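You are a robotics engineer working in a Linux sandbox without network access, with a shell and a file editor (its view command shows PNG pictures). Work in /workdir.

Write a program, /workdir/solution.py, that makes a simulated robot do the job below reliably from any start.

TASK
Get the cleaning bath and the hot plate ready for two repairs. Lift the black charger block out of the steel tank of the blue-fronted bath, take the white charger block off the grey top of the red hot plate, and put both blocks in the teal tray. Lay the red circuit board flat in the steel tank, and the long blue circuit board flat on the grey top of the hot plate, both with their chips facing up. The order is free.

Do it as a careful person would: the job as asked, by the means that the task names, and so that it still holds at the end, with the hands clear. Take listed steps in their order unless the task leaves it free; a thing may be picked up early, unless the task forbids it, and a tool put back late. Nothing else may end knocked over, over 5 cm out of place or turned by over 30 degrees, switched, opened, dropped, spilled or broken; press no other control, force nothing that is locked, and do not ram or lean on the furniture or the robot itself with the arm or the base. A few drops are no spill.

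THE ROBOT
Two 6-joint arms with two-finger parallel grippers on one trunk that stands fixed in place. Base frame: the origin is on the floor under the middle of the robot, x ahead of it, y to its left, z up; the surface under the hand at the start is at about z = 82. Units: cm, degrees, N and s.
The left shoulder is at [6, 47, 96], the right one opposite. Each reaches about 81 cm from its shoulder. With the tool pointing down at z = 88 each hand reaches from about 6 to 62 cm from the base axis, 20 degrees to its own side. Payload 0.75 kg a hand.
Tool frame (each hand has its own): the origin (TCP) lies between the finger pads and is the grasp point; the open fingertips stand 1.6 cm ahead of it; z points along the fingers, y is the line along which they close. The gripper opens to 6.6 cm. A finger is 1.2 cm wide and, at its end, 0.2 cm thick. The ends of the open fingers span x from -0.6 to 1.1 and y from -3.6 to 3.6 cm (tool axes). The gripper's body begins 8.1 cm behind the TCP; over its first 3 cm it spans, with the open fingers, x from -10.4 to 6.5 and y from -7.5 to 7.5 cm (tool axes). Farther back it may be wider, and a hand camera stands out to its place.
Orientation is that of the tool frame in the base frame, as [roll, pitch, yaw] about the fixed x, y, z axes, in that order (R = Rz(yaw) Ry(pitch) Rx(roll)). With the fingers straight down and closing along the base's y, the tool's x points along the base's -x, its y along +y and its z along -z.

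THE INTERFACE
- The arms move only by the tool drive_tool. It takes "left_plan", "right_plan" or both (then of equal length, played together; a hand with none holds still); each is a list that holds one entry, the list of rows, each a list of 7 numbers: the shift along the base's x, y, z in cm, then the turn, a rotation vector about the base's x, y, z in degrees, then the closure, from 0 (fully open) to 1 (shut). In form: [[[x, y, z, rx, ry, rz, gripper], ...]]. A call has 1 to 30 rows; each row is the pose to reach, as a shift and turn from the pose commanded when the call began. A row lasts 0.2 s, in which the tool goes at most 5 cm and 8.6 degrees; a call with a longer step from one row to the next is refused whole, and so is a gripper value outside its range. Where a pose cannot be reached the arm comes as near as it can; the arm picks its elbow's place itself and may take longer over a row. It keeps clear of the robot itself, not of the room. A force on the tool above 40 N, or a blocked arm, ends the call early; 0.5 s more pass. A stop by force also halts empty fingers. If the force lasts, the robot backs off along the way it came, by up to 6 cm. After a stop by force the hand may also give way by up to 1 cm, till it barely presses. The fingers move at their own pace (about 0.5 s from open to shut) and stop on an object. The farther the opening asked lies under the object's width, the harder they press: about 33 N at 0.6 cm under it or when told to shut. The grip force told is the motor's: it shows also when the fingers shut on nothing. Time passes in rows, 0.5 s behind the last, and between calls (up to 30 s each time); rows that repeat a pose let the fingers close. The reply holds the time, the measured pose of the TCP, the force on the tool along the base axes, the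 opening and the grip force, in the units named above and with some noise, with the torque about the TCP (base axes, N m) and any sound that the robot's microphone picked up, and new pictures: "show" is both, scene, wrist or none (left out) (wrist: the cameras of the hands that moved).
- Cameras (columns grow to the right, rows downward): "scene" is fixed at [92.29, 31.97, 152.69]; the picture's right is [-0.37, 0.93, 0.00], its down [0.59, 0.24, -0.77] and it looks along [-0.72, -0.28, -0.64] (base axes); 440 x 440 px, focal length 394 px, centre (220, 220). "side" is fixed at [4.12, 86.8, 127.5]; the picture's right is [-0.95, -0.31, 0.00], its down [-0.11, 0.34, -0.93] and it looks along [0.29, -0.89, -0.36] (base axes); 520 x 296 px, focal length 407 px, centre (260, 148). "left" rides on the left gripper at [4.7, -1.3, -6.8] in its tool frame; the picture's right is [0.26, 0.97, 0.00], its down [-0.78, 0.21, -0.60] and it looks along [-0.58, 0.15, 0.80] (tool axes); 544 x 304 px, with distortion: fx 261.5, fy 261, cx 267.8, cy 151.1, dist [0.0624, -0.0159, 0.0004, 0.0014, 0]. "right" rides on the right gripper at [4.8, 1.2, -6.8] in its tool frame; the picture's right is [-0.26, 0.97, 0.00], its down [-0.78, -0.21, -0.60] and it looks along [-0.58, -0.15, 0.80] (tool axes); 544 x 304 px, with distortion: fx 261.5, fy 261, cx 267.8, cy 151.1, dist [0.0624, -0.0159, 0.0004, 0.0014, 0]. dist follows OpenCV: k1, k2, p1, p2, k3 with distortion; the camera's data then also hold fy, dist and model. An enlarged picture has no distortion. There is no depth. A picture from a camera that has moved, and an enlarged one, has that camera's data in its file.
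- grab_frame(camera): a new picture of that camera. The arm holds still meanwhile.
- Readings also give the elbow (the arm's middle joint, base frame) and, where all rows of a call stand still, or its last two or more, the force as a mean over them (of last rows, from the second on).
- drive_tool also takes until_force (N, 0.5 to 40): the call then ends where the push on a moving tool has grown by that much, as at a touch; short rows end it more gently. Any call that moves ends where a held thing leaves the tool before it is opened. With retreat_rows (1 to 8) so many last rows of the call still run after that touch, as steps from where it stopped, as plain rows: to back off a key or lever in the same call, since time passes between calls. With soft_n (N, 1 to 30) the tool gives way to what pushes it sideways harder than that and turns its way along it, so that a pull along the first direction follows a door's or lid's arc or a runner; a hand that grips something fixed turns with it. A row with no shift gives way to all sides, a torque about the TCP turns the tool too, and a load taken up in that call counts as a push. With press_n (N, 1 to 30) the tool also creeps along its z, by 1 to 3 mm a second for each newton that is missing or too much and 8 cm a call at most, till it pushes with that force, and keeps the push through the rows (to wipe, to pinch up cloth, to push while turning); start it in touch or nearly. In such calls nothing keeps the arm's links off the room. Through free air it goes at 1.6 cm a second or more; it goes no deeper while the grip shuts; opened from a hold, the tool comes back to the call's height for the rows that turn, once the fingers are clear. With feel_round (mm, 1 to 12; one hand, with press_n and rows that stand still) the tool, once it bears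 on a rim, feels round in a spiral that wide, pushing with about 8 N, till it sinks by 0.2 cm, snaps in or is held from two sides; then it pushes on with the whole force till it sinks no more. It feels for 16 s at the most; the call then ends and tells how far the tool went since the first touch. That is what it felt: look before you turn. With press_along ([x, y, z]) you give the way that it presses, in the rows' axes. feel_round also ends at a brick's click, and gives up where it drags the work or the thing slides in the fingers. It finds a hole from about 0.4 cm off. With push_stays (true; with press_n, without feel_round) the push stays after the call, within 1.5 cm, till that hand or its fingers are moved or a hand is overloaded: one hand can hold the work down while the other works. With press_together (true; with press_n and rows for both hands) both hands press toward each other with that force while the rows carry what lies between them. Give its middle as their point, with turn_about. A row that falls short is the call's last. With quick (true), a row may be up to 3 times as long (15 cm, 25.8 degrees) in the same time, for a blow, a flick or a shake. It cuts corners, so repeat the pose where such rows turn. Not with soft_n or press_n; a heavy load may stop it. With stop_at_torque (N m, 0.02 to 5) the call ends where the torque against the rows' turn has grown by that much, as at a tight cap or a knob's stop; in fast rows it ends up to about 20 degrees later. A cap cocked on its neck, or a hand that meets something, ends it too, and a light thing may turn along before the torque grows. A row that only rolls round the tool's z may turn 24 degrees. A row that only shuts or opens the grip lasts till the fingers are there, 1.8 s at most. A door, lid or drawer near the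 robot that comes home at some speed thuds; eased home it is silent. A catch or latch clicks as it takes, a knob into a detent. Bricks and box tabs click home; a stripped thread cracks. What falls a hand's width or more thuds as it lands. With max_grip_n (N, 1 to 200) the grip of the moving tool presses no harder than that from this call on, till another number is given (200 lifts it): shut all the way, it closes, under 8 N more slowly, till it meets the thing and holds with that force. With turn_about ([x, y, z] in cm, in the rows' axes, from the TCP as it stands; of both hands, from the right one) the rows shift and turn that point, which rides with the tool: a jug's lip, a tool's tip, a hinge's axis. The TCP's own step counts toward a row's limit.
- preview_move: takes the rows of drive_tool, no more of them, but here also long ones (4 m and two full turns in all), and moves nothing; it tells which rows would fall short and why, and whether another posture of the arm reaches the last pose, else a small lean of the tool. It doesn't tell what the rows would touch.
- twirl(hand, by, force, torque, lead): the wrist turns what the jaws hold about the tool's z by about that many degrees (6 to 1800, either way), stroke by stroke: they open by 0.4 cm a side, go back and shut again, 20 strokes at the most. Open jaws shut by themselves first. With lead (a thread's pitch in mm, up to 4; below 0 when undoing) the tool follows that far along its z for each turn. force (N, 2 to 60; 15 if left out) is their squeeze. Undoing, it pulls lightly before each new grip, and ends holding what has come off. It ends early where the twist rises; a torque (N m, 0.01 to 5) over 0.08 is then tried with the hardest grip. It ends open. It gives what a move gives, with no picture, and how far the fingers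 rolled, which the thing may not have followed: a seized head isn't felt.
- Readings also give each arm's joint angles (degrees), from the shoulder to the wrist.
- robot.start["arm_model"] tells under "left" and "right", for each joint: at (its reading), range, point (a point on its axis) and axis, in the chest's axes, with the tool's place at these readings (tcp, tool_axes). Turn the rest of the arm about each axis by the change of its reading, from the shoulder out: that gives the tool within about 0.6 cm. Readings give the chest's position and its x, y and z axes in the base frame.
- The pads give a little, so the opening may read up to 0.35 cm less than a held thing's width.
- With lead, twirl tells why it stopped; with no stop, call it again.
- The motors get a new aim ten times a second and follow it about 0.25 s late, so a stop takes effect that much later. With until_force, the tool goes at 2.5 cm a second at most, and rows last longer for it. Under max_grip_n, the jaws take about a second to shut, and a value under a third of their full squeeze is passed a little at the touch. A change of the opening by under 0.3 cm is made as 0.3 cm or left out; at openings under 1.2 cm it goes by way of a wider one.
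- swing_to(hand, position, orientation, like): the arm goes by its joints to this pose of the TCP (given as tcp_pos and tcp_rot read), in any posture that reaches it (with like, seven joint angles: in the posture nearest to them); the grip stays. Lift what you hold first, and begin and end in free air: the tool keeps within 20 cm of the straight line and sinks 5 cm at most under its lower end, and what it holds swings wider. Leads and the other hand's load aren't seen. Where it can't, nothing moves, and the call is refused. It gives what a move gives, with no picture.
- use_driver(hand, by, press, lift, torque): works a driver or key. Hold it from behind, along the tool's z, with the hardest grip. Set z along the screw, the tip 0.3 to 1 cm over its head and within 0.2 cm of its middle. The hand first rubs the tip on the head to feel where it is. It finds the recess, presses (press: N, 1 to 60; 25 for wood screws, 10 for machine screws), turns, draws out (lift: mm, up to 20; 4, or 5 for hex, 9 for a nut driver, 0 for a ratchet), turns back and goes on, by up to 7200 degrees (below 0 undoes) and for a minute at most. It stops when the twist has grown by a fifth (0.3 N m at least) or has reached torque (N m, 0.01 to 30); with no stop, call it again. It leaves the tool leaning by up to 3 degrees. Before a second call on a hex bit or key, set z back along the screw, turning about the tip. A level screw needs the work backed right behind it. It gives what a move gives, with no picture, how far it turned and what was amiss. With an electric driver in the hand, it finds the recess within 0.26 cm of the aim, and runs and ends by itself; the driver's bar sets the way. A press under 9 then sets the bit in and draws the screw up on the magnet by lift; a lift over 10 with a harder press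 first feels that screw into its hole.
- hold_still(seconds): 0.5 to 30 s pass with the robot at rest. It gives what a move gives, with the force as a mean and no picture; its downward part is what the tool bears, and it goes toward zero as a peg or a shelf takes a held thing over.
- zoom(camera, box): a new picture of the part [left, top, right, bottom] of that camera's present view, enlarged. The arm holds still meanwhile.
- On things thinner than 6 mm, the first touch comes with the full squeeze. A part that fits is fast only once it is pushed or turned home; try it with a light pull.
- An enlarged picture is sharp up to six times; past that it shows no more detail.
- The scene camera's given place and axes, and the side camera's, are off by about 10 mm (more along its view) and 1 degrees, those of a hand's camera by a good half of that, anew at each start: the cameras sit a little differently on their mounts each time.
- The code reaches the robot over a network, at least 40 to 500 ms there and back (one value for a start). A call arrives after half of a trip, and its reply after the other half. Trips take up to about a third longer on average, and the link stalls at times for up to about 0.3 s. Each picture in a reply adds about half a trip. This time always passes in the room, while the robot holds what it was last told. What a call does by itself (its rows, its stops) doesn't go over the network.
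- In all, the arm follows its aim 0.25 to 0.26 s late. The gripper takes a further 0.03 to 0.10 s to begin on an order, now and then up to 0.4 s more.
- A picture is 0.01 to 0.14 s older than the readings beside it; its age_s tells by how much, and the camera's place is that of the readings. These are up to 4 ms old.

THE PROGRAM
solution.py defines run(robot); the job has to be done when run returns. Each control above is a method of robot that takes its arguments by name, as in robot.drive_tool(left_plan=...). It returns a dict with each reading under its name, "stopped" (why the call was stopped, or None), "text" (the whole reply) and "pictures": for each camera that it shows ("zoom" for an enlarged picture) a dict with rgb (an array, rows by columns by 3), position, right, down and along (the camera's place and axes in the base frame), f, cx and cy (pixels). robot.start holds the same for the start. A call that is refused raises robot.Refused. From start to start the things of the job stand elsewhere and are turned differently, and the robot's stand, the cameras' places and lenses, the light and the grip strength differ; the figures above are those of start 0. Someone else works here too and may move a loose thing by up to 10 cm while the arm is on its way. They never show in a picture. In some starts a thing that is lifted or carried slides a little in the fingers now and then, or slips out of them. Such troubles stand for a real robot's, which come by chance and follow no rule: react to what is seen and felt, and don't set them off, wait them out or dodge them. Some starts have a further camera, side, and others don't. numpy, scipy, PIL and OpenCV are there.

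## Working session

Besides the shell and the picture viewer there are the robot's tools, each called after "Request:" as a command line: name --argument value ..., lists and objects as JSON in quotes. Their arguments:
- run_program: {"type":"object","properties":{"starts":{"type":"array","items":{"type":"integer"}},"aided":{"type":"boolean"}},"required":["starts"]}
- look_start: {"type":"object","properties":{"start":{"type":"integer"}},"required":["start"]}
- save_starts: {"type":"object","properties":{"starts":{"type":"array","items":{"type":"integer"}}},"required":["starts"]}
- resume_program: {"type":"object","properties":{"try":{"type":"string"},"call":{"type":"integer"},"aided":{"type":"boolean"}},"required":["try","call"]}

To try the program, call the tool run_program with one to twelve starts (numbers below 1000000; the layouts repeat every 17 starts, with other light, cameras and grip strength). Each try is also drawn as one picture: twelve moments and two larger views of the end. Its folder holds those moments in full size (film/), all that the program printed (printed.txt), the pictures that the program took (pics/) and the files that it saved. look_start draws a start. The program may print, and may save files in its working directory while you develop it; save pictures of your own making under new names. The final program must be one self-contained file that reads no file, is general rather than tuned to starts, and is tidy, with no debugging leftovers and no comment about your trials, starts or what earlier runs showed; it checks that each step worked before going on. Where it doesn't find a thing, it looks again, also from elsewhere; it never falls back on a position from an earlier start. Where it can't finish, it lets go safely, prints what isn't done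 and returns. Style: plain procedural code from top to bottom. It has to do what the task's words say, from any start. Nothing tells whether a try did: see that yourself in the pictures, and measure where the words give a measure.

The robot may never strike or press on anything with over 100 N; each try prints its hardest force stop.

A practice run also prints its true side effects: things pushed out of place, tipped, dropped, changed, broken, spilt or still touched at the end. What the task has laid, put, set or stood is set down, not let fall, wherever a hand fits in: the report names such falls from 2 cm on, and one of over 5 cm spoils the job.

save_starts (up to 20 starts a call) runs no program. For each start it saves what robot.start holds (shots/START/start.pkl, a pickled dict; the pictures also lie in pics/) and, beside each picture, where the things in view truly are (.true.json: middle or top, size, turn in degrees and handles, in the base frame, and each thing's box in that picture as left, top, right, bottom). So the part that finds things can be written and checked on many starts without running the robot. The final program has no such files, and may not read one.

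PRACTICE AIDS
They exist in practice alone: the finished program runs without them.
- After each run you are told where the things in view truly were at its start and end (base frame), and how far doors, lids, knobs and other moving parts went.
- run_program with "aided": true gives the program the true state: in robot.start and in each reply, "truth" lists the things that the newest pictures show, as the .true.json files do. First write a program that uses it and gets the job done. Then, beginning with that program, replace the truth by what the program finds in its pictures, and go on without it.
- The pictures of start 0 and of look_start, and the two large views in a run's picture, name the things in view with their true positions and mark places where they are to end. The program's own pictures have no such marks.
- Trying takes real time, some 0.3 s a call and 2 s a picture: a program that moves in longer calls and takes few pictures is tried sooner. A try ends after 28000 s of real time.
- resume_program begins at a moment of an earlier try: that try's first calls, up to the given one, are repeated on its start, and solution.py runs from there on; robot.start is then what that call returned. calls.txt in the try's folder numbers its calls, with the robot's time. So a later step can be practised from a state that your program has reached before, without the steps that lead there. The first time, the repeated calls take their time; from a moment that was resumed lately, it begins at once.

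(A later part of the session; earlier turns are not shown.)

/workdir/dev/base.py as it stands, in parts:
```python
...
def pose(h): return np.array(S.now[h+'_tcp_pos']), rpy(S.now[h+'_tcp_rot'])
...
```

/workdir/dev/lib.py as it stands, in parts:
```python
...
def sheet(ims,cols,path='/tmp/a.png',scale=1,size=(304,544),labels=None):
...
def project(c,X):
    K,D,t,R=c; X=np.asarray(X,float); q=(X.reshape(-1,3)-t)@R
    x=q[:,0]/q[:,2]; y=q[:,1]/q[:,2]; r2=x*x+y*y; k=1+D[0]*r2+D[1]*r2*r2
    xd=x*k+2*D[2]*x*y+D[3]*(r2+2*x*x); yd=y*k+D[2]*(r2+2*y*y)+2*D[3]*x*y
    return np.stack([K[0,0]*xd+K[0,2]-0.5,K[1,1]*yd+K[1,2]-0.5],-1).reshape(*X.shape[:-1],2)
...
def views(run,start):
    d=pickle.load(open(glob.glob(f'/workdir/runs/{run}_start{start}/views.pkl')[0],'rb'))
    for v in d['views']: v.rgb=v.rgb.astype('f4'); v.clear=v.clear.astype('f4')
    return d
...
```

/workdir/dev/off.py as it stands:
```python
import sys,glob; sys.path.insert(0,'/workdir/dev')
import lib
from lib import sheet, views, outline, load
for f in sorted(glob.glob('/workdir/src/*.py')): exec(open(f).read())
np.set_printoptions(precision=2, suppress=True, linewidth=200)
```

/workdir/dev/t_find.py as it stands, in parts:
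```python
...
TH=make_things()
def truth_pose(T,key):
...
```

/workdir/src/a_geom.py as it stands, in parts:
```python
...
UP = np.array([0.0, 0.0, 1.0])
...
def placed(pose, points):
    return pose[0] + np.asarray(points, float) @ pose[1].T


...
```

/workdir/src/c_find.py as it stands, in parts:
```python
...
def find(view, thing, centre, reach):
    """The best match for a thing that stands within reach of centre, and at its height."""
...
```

```bash
cd /workdir && for k in tray bath plate; do echo $k; python3 dev/t_find.py $k; cp /tmp/a.png /tmp/f_$k.png; done
```

```text
tray
0  | 0.59 0.5  -0.1  0.7    1| 0.70 0.9  -0.3  0.7    1| 0.84 1.0  -0.5  0.7    0| 0.71 0.8  -0.3  0.5    0| 0.68 0.7  -0.7  0.7   -2| 0.43 0.4  -1.5  0.4    1| 0.65 1.0  -0.7 -1.6    0| 0.58 0.6  -0.5  1.4    0| 0.58 0.5  -1.0  0.6    2 0.1s
4  | 0.44 0.4   0.8 -0.0    0| 0.69 0.7   0.5 -0.3    1| 0.71 0.9   0.5  0.4    0| 0.73 0.8   0.3 -0.5    1| 0.82 0.8   0.0 -0.0    0| 0.64 0.6   0.0  0.6    0| 0.68 1.0   0.3 -1.6    0| 0.61 0.7   0.5 -1.3    1| 0.72 0.8   0.0  0.6    2 0.1s
7  | 0.53 0.4  -2.7 -1.5   -2| 0.68 0.8  -2.7 -1.9   -3| 0.70 0.9  -2.2 -1.5   -2| 0.71 0.8  -2.3 -1.3   -3| 0.70 0.7  -2.4 -1.0   -3| 0.47 0.5   4.0 -1.6   -9| 0.71 1.0   3.2 -0.6   -4| 0.61 0.8   2.7 -0.1   -3| 0.77 0.8   2.5 -0.1   -3 0.1s
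9  | 0.46 0.4  -0.4 -0.5    0| 0.72 0.7   0.0 -0.7    0| 0.73 1.0   0.3 -0.3    0| 0.79 1.0   0.3 -0.3    0| 0.70 0.7   0.3 -0.3    0| 0.57 0.6  -0.7  1.0    1| 0.74 1.0  -0.5  0.6    0| 0.56 0.5  -0.3  1.0    2| 0.72 0.8  -0.7  0.2    1 0.1s
12 | 0.61 0.7   0.2 -0.3    1| 0.64 0.9   0.2 -0.3   -1| 0.81 0.9   0.0  0.2    0| 0.59 0.7  -1.6 -0.3   -1| 0.69 0.7  -0.2 -0.0    1| 0.42 0.4  -2.7  0.4    3| 0.68 1.0  -1.7 -0.6    0| 0.39 0.3  -0.1  7.2    2| 0.58 0.6  -2.2  1.2    2 0.1s
15 | 0.53 0.7  24.9  5.5   -7| 0.55 0.6  -2.7 -1.5   -6| 0.71 1.0  -2.2 -1.3   -3| 0.70 1.0  -2.3 -1.0   -5| 0.71 0.7  -2.2 -0.7   -3| 0.53 0.6  -2.5 -0.0    0| 0.72 1.0  -1.9 -1.4    0| 0.60 0.7  -1.4 -1.6    0| 0.70 0.7  -2.2  0.3    0 0.1s
bath
0  | 0.57 0.8  -0.6  0.7    2| 0.38 0.7  -0.6  0.4    2| 0.24 0.5  23.4-22.1    0| 0.20 0.7  -2.2-25.4   -3| 0.24 0.6  -8.2-28.7    4| 0.56 0.8  -0.6  0.4    2| 0.44 0.7  -0.6  0.7    1| 0.54 0.7  -0.9  0.4    1| 0.45 0.5  -0.9  0.4    2 0.2s
4  | 0.42 0.6   0.6 -0.0    1| 0.48 0.7   0.5 -0.2    0| 0.30 0.3   0.5 -0.0    2| 0.41 0.4   0.3 -0.2   -2| 0.18 0.5  -7.5-30.3   14| 0.51 0.7   0.3 -0.0    0| 0.47 0.8   0.3  0.2    0| 0.47 0.6   0.1 -0.2    3| 0.42 0.4   0.8 -0.2    2 0.2s
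7  | 0.50 0.8  -1.3 -1.9   -2| 0.48 0.6  -1.1 -1.8   -3| 0.26 0.6 -14.0-33.0    8| 0.27 0.8  -1.7-24.9    1| 0.15 0.5 -15.2-27.0  -15| 0.48 0.7  -1.1 -1.6   -1| 0.44 0.8  -0.9 -1.8   -1| 0.45 0.6  -1.3 -1.6   -2| 0.35 0.5  -0.9 -1.4   -2 0.2s
9  | 0.44 0.7   0.3 -0.7    2| 0.50 0.8   0.3 -0.5   -1| 0.29 0.4   0.3 -0.3    2| 0.26 0.8   0.3-23.8   -3| 0.15 0.4   2.6 -1.4  -17| 0.58 0.8   0.3 -0.0    0| 0.38 0.8   0.5 -0.9   -1| 0.54 0.6   0.1 -0.3    0| 0.44 0.5   0.8  0.2    1 0.2s
12 | 0.41 0.7   0.1  0.2    0| 0.32 0.7   0.3 -0.5    0| 0.27 0.6  22.9-30.5  -15| 0.24 0.8   4.0-19.0    3| 0.24 0.6 -13.1-28.2    2| 0.61 0.8   0.1  0.2    0| 0.47 0.8  -0.2  0.4   -1| 0.52 0.7  -0.2  0.4    0| 0.48 0.6   0.3  0.2    0 0.2s
15 | 0.39 0.6  -1.5 -1.2   -3| 0.40 0.8  -0.9 -1.0   -4| 0.33 0.4  -0.2 -1.4   -2| 0.32 0.4  -0.4 -0.7   -4| 0.35 0.5  -0.4 -1.4   -2| 0.50 0.7  -1.1 -0.9   -3| 0.46 0.8  -1.1 -0.9   -3| 0.44 0.6  -1.1 -0.8   -4| 0.39 0.5  -0.9 -0.5   -2 0.2s
plate
0  | 0.56 0.6  -0.8  0.8    1| 0.57 1.0  -0.8  1.0   -1| 0.55 0.6  -1.0  0.4    0| 0.29 0.7  -9.4 19.1    5| 0.49 0.8  -0.4  0.4    2| 0.42 0.8  -0.7 -2.8    0| 0.57 0.8  -0.7  0.8    1| 0.53 0.5  -0.4  0.6    1| 0.27 0.5  22.0-16.5  -14 0.1s
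4  | 0.59 0.9   0.4  0.8    0| 0.54 0.7   0.6  0.4    0| 0.28 0.6  26.5 10.1    0| 0.36 0.2   0.6  0.7    2| 0.43 0.5   0.5  1.2   -2| 0.48 0.8   0.6  0.3    3| 0.63 0.8   1.0  0.4    1| 0.76 0.7   0.7  0.6    0| 0.27 0.3  -9.4  0.6    0 0.1s
7  | 0.43 0.6   2.0 -2.3   -6| 0.47 1.0   1.0 -1.7   -4| 0.43 0.5   0.2 -1.7   -5| 0.25 0.3 -15.9  7.0  -10| 0.50 0.8  -1.1 -1.9   -5| 0.45 0.9   1.0 -1.3   -4| 0.52 0.9   1.6 -0.3   -2| 0.53 0.8   0.5 -0.8   -4| 0.32 0.6   1.8 -0.8   -4 0.1s
9  | 0.55 0.8   0.2  1.0    2| 0.63 1.0   0.2  0.9    2| 0.41 0.5   0.4  1.2    0| 0.27 0.2 -16.5  1.4    0| 0.57 0.9   0.1  0.8    1| 0.35 0.9  23.5-14.8   -4| 0.64 0.8   0.4  0.4    2| 0.58 0.6   0.4  0.9    0| 0.24 0.4  23.1-14.5    2 0.1s
12 | 0.61 0.8  -1.8  0.5    0| 0.64 0.8  -2.1  0.6    0| 0.30 0.4   0.3 -0.0   -7| 0.26 0.8 -11.6 15.3   -8| 0.54 0.6  -2.1  0.2    0| 0.65 0.7  -1.5  2.0    0| 0.49 0.4   0.2-16.9    1| 0.62 0.5  -1.0  1.7   -1| 0.36 0.5  -0.9  1.7   -4 0.1s
15 | 0.67 0.9  -2.1  1.1    0| 0.69 0.8  -2.1  1.4    0| 0.33 0.6  24.7  8.8   -1| 0.44 0.4  -1.9  0.1    0| 0.55 0.6  -1.6  0.4    0| 0.34 0.8  -1.6 -0.8   -6| 0.43 0.8  -0.3  1.0    5| 0.47 0.7  -1.4  1.1    0| 0.31 0.4  -1.6 -0.8   -4 0.1s
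```

View /tmp/f_white.png

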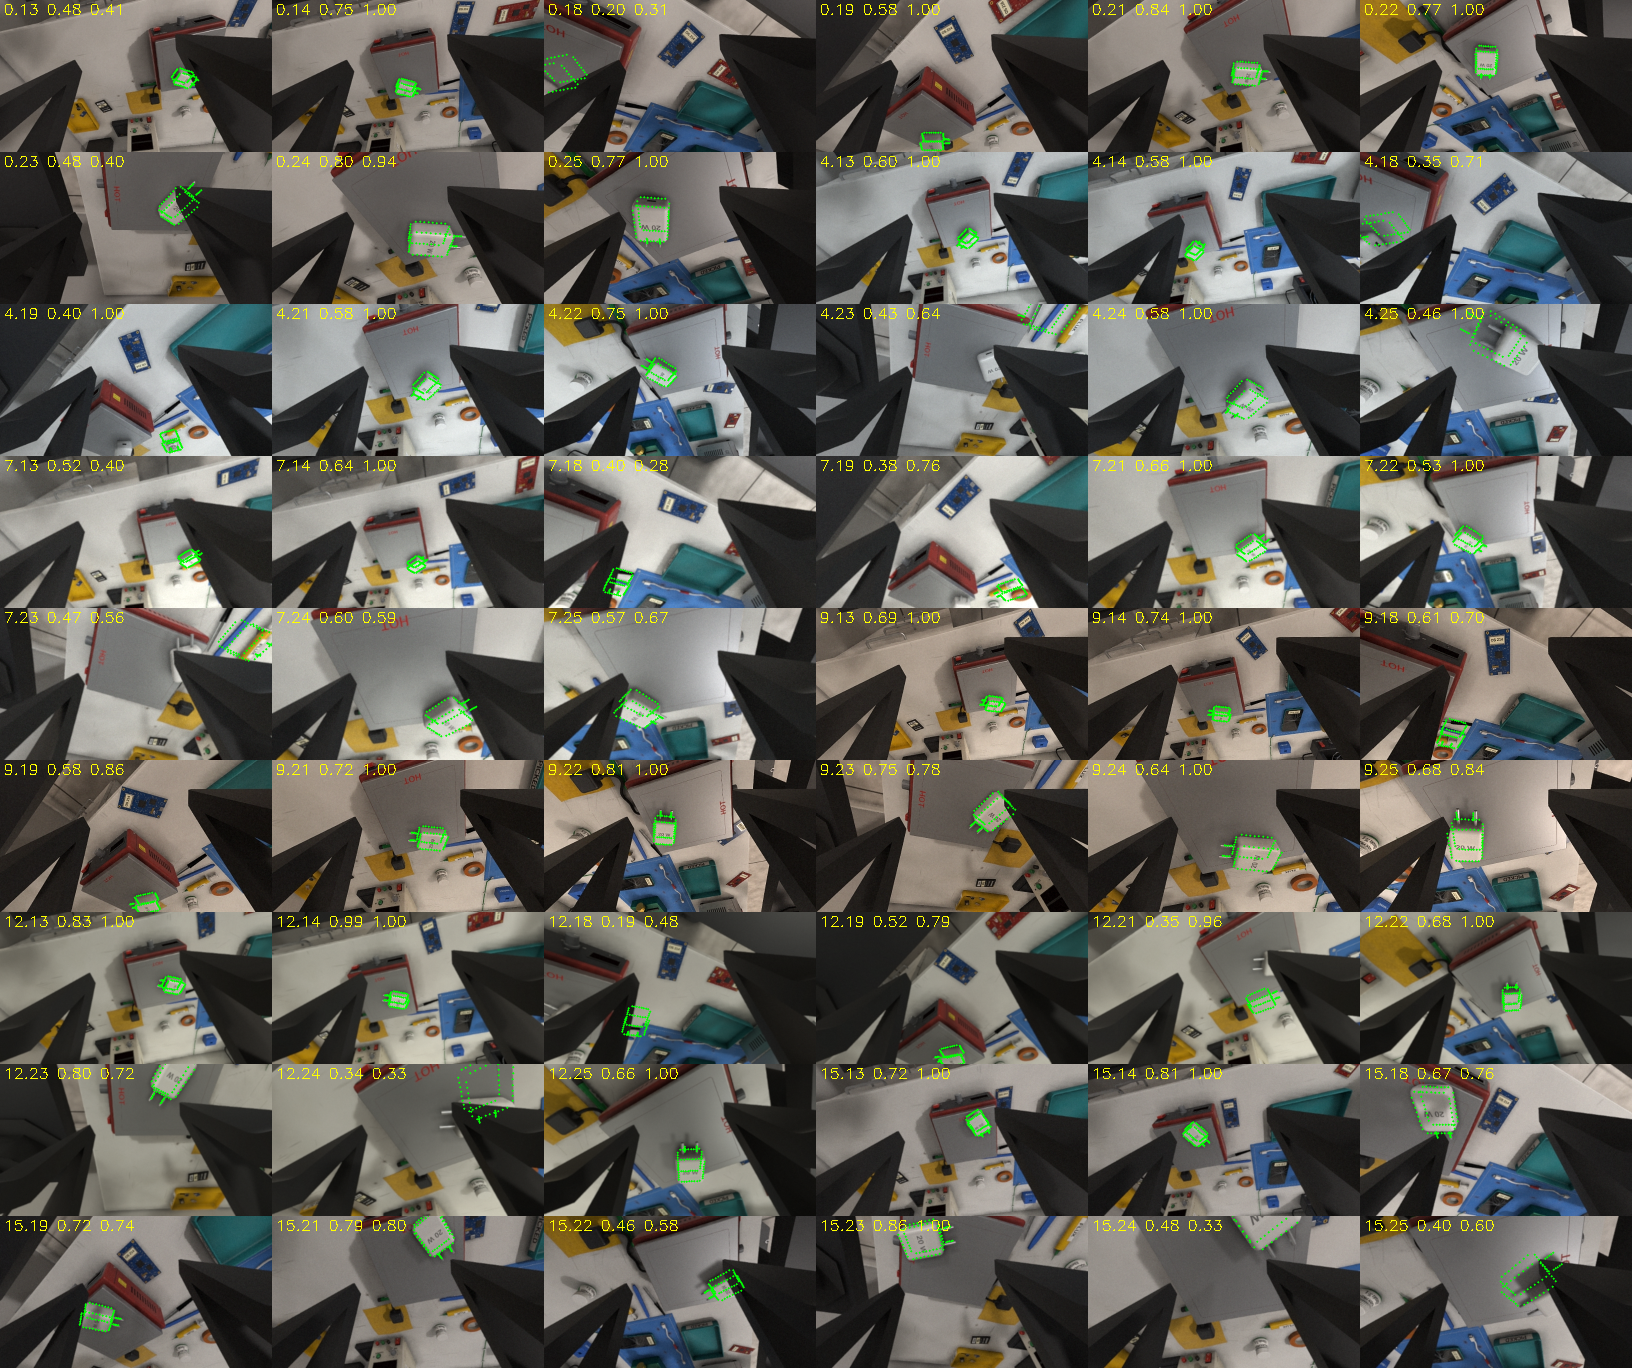

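```bash
cd /workdir && cat > /tmp/mk.py <<'E'
exec(open('dev/t_find.py').read().split("key=sys.argv")[0])
ims=[];lab=[]
for key,pairs in (('bath',((0,8),(9,1),(12,9))),('plate',((0,14),(9,22),(12,13))),('tray',((0,3),(9,5),(4,16)))):
  th=getattr(TH,key)
  for s,i in pairs:
    d=views('007',s); v=d['views'][i]; tp=truth_pose(d['start']['truth'],key)
    f=find(v,th,tp[0],5)
    px=project(v,placed(f.pose,th.edges[:,:3])); c=project(v,f.pose[0]+th.size[2]*.7*UP)
    im=cv2.resize(v.rgb.astype('u1'),None,fx=2.2,fy=2.2,interpolation=cv2.INTER_CUBIC)
    W=placed(f.pose,th.edges[:,:3]); N=np.c_[th.edges[:,4:],0*th.edges[:,0]]@f.pose[1].T
    for p,w,n in zip(px,W,N):
        if (v.pose[0]-w)@n>=0: cv2.circle(im,tuple(int(round((a+.5)*2.2-.5)) for a in p),2,(0,255,0) if not n.any() else (255,255,0),-1)
    x,y=int(max(c[0]*2.2-270,0)),int(max(c[1]*2.2-230,0))
    ims.append(im[y:y+460,x:x+540]); lab.append(f'{s}.{i} {f.score:.2f}')
sheet(ims,3,'/tmp/a.png',1,(460,540),lab)
E
python3 /tmp/mk.py
```

```text
(no output)
```

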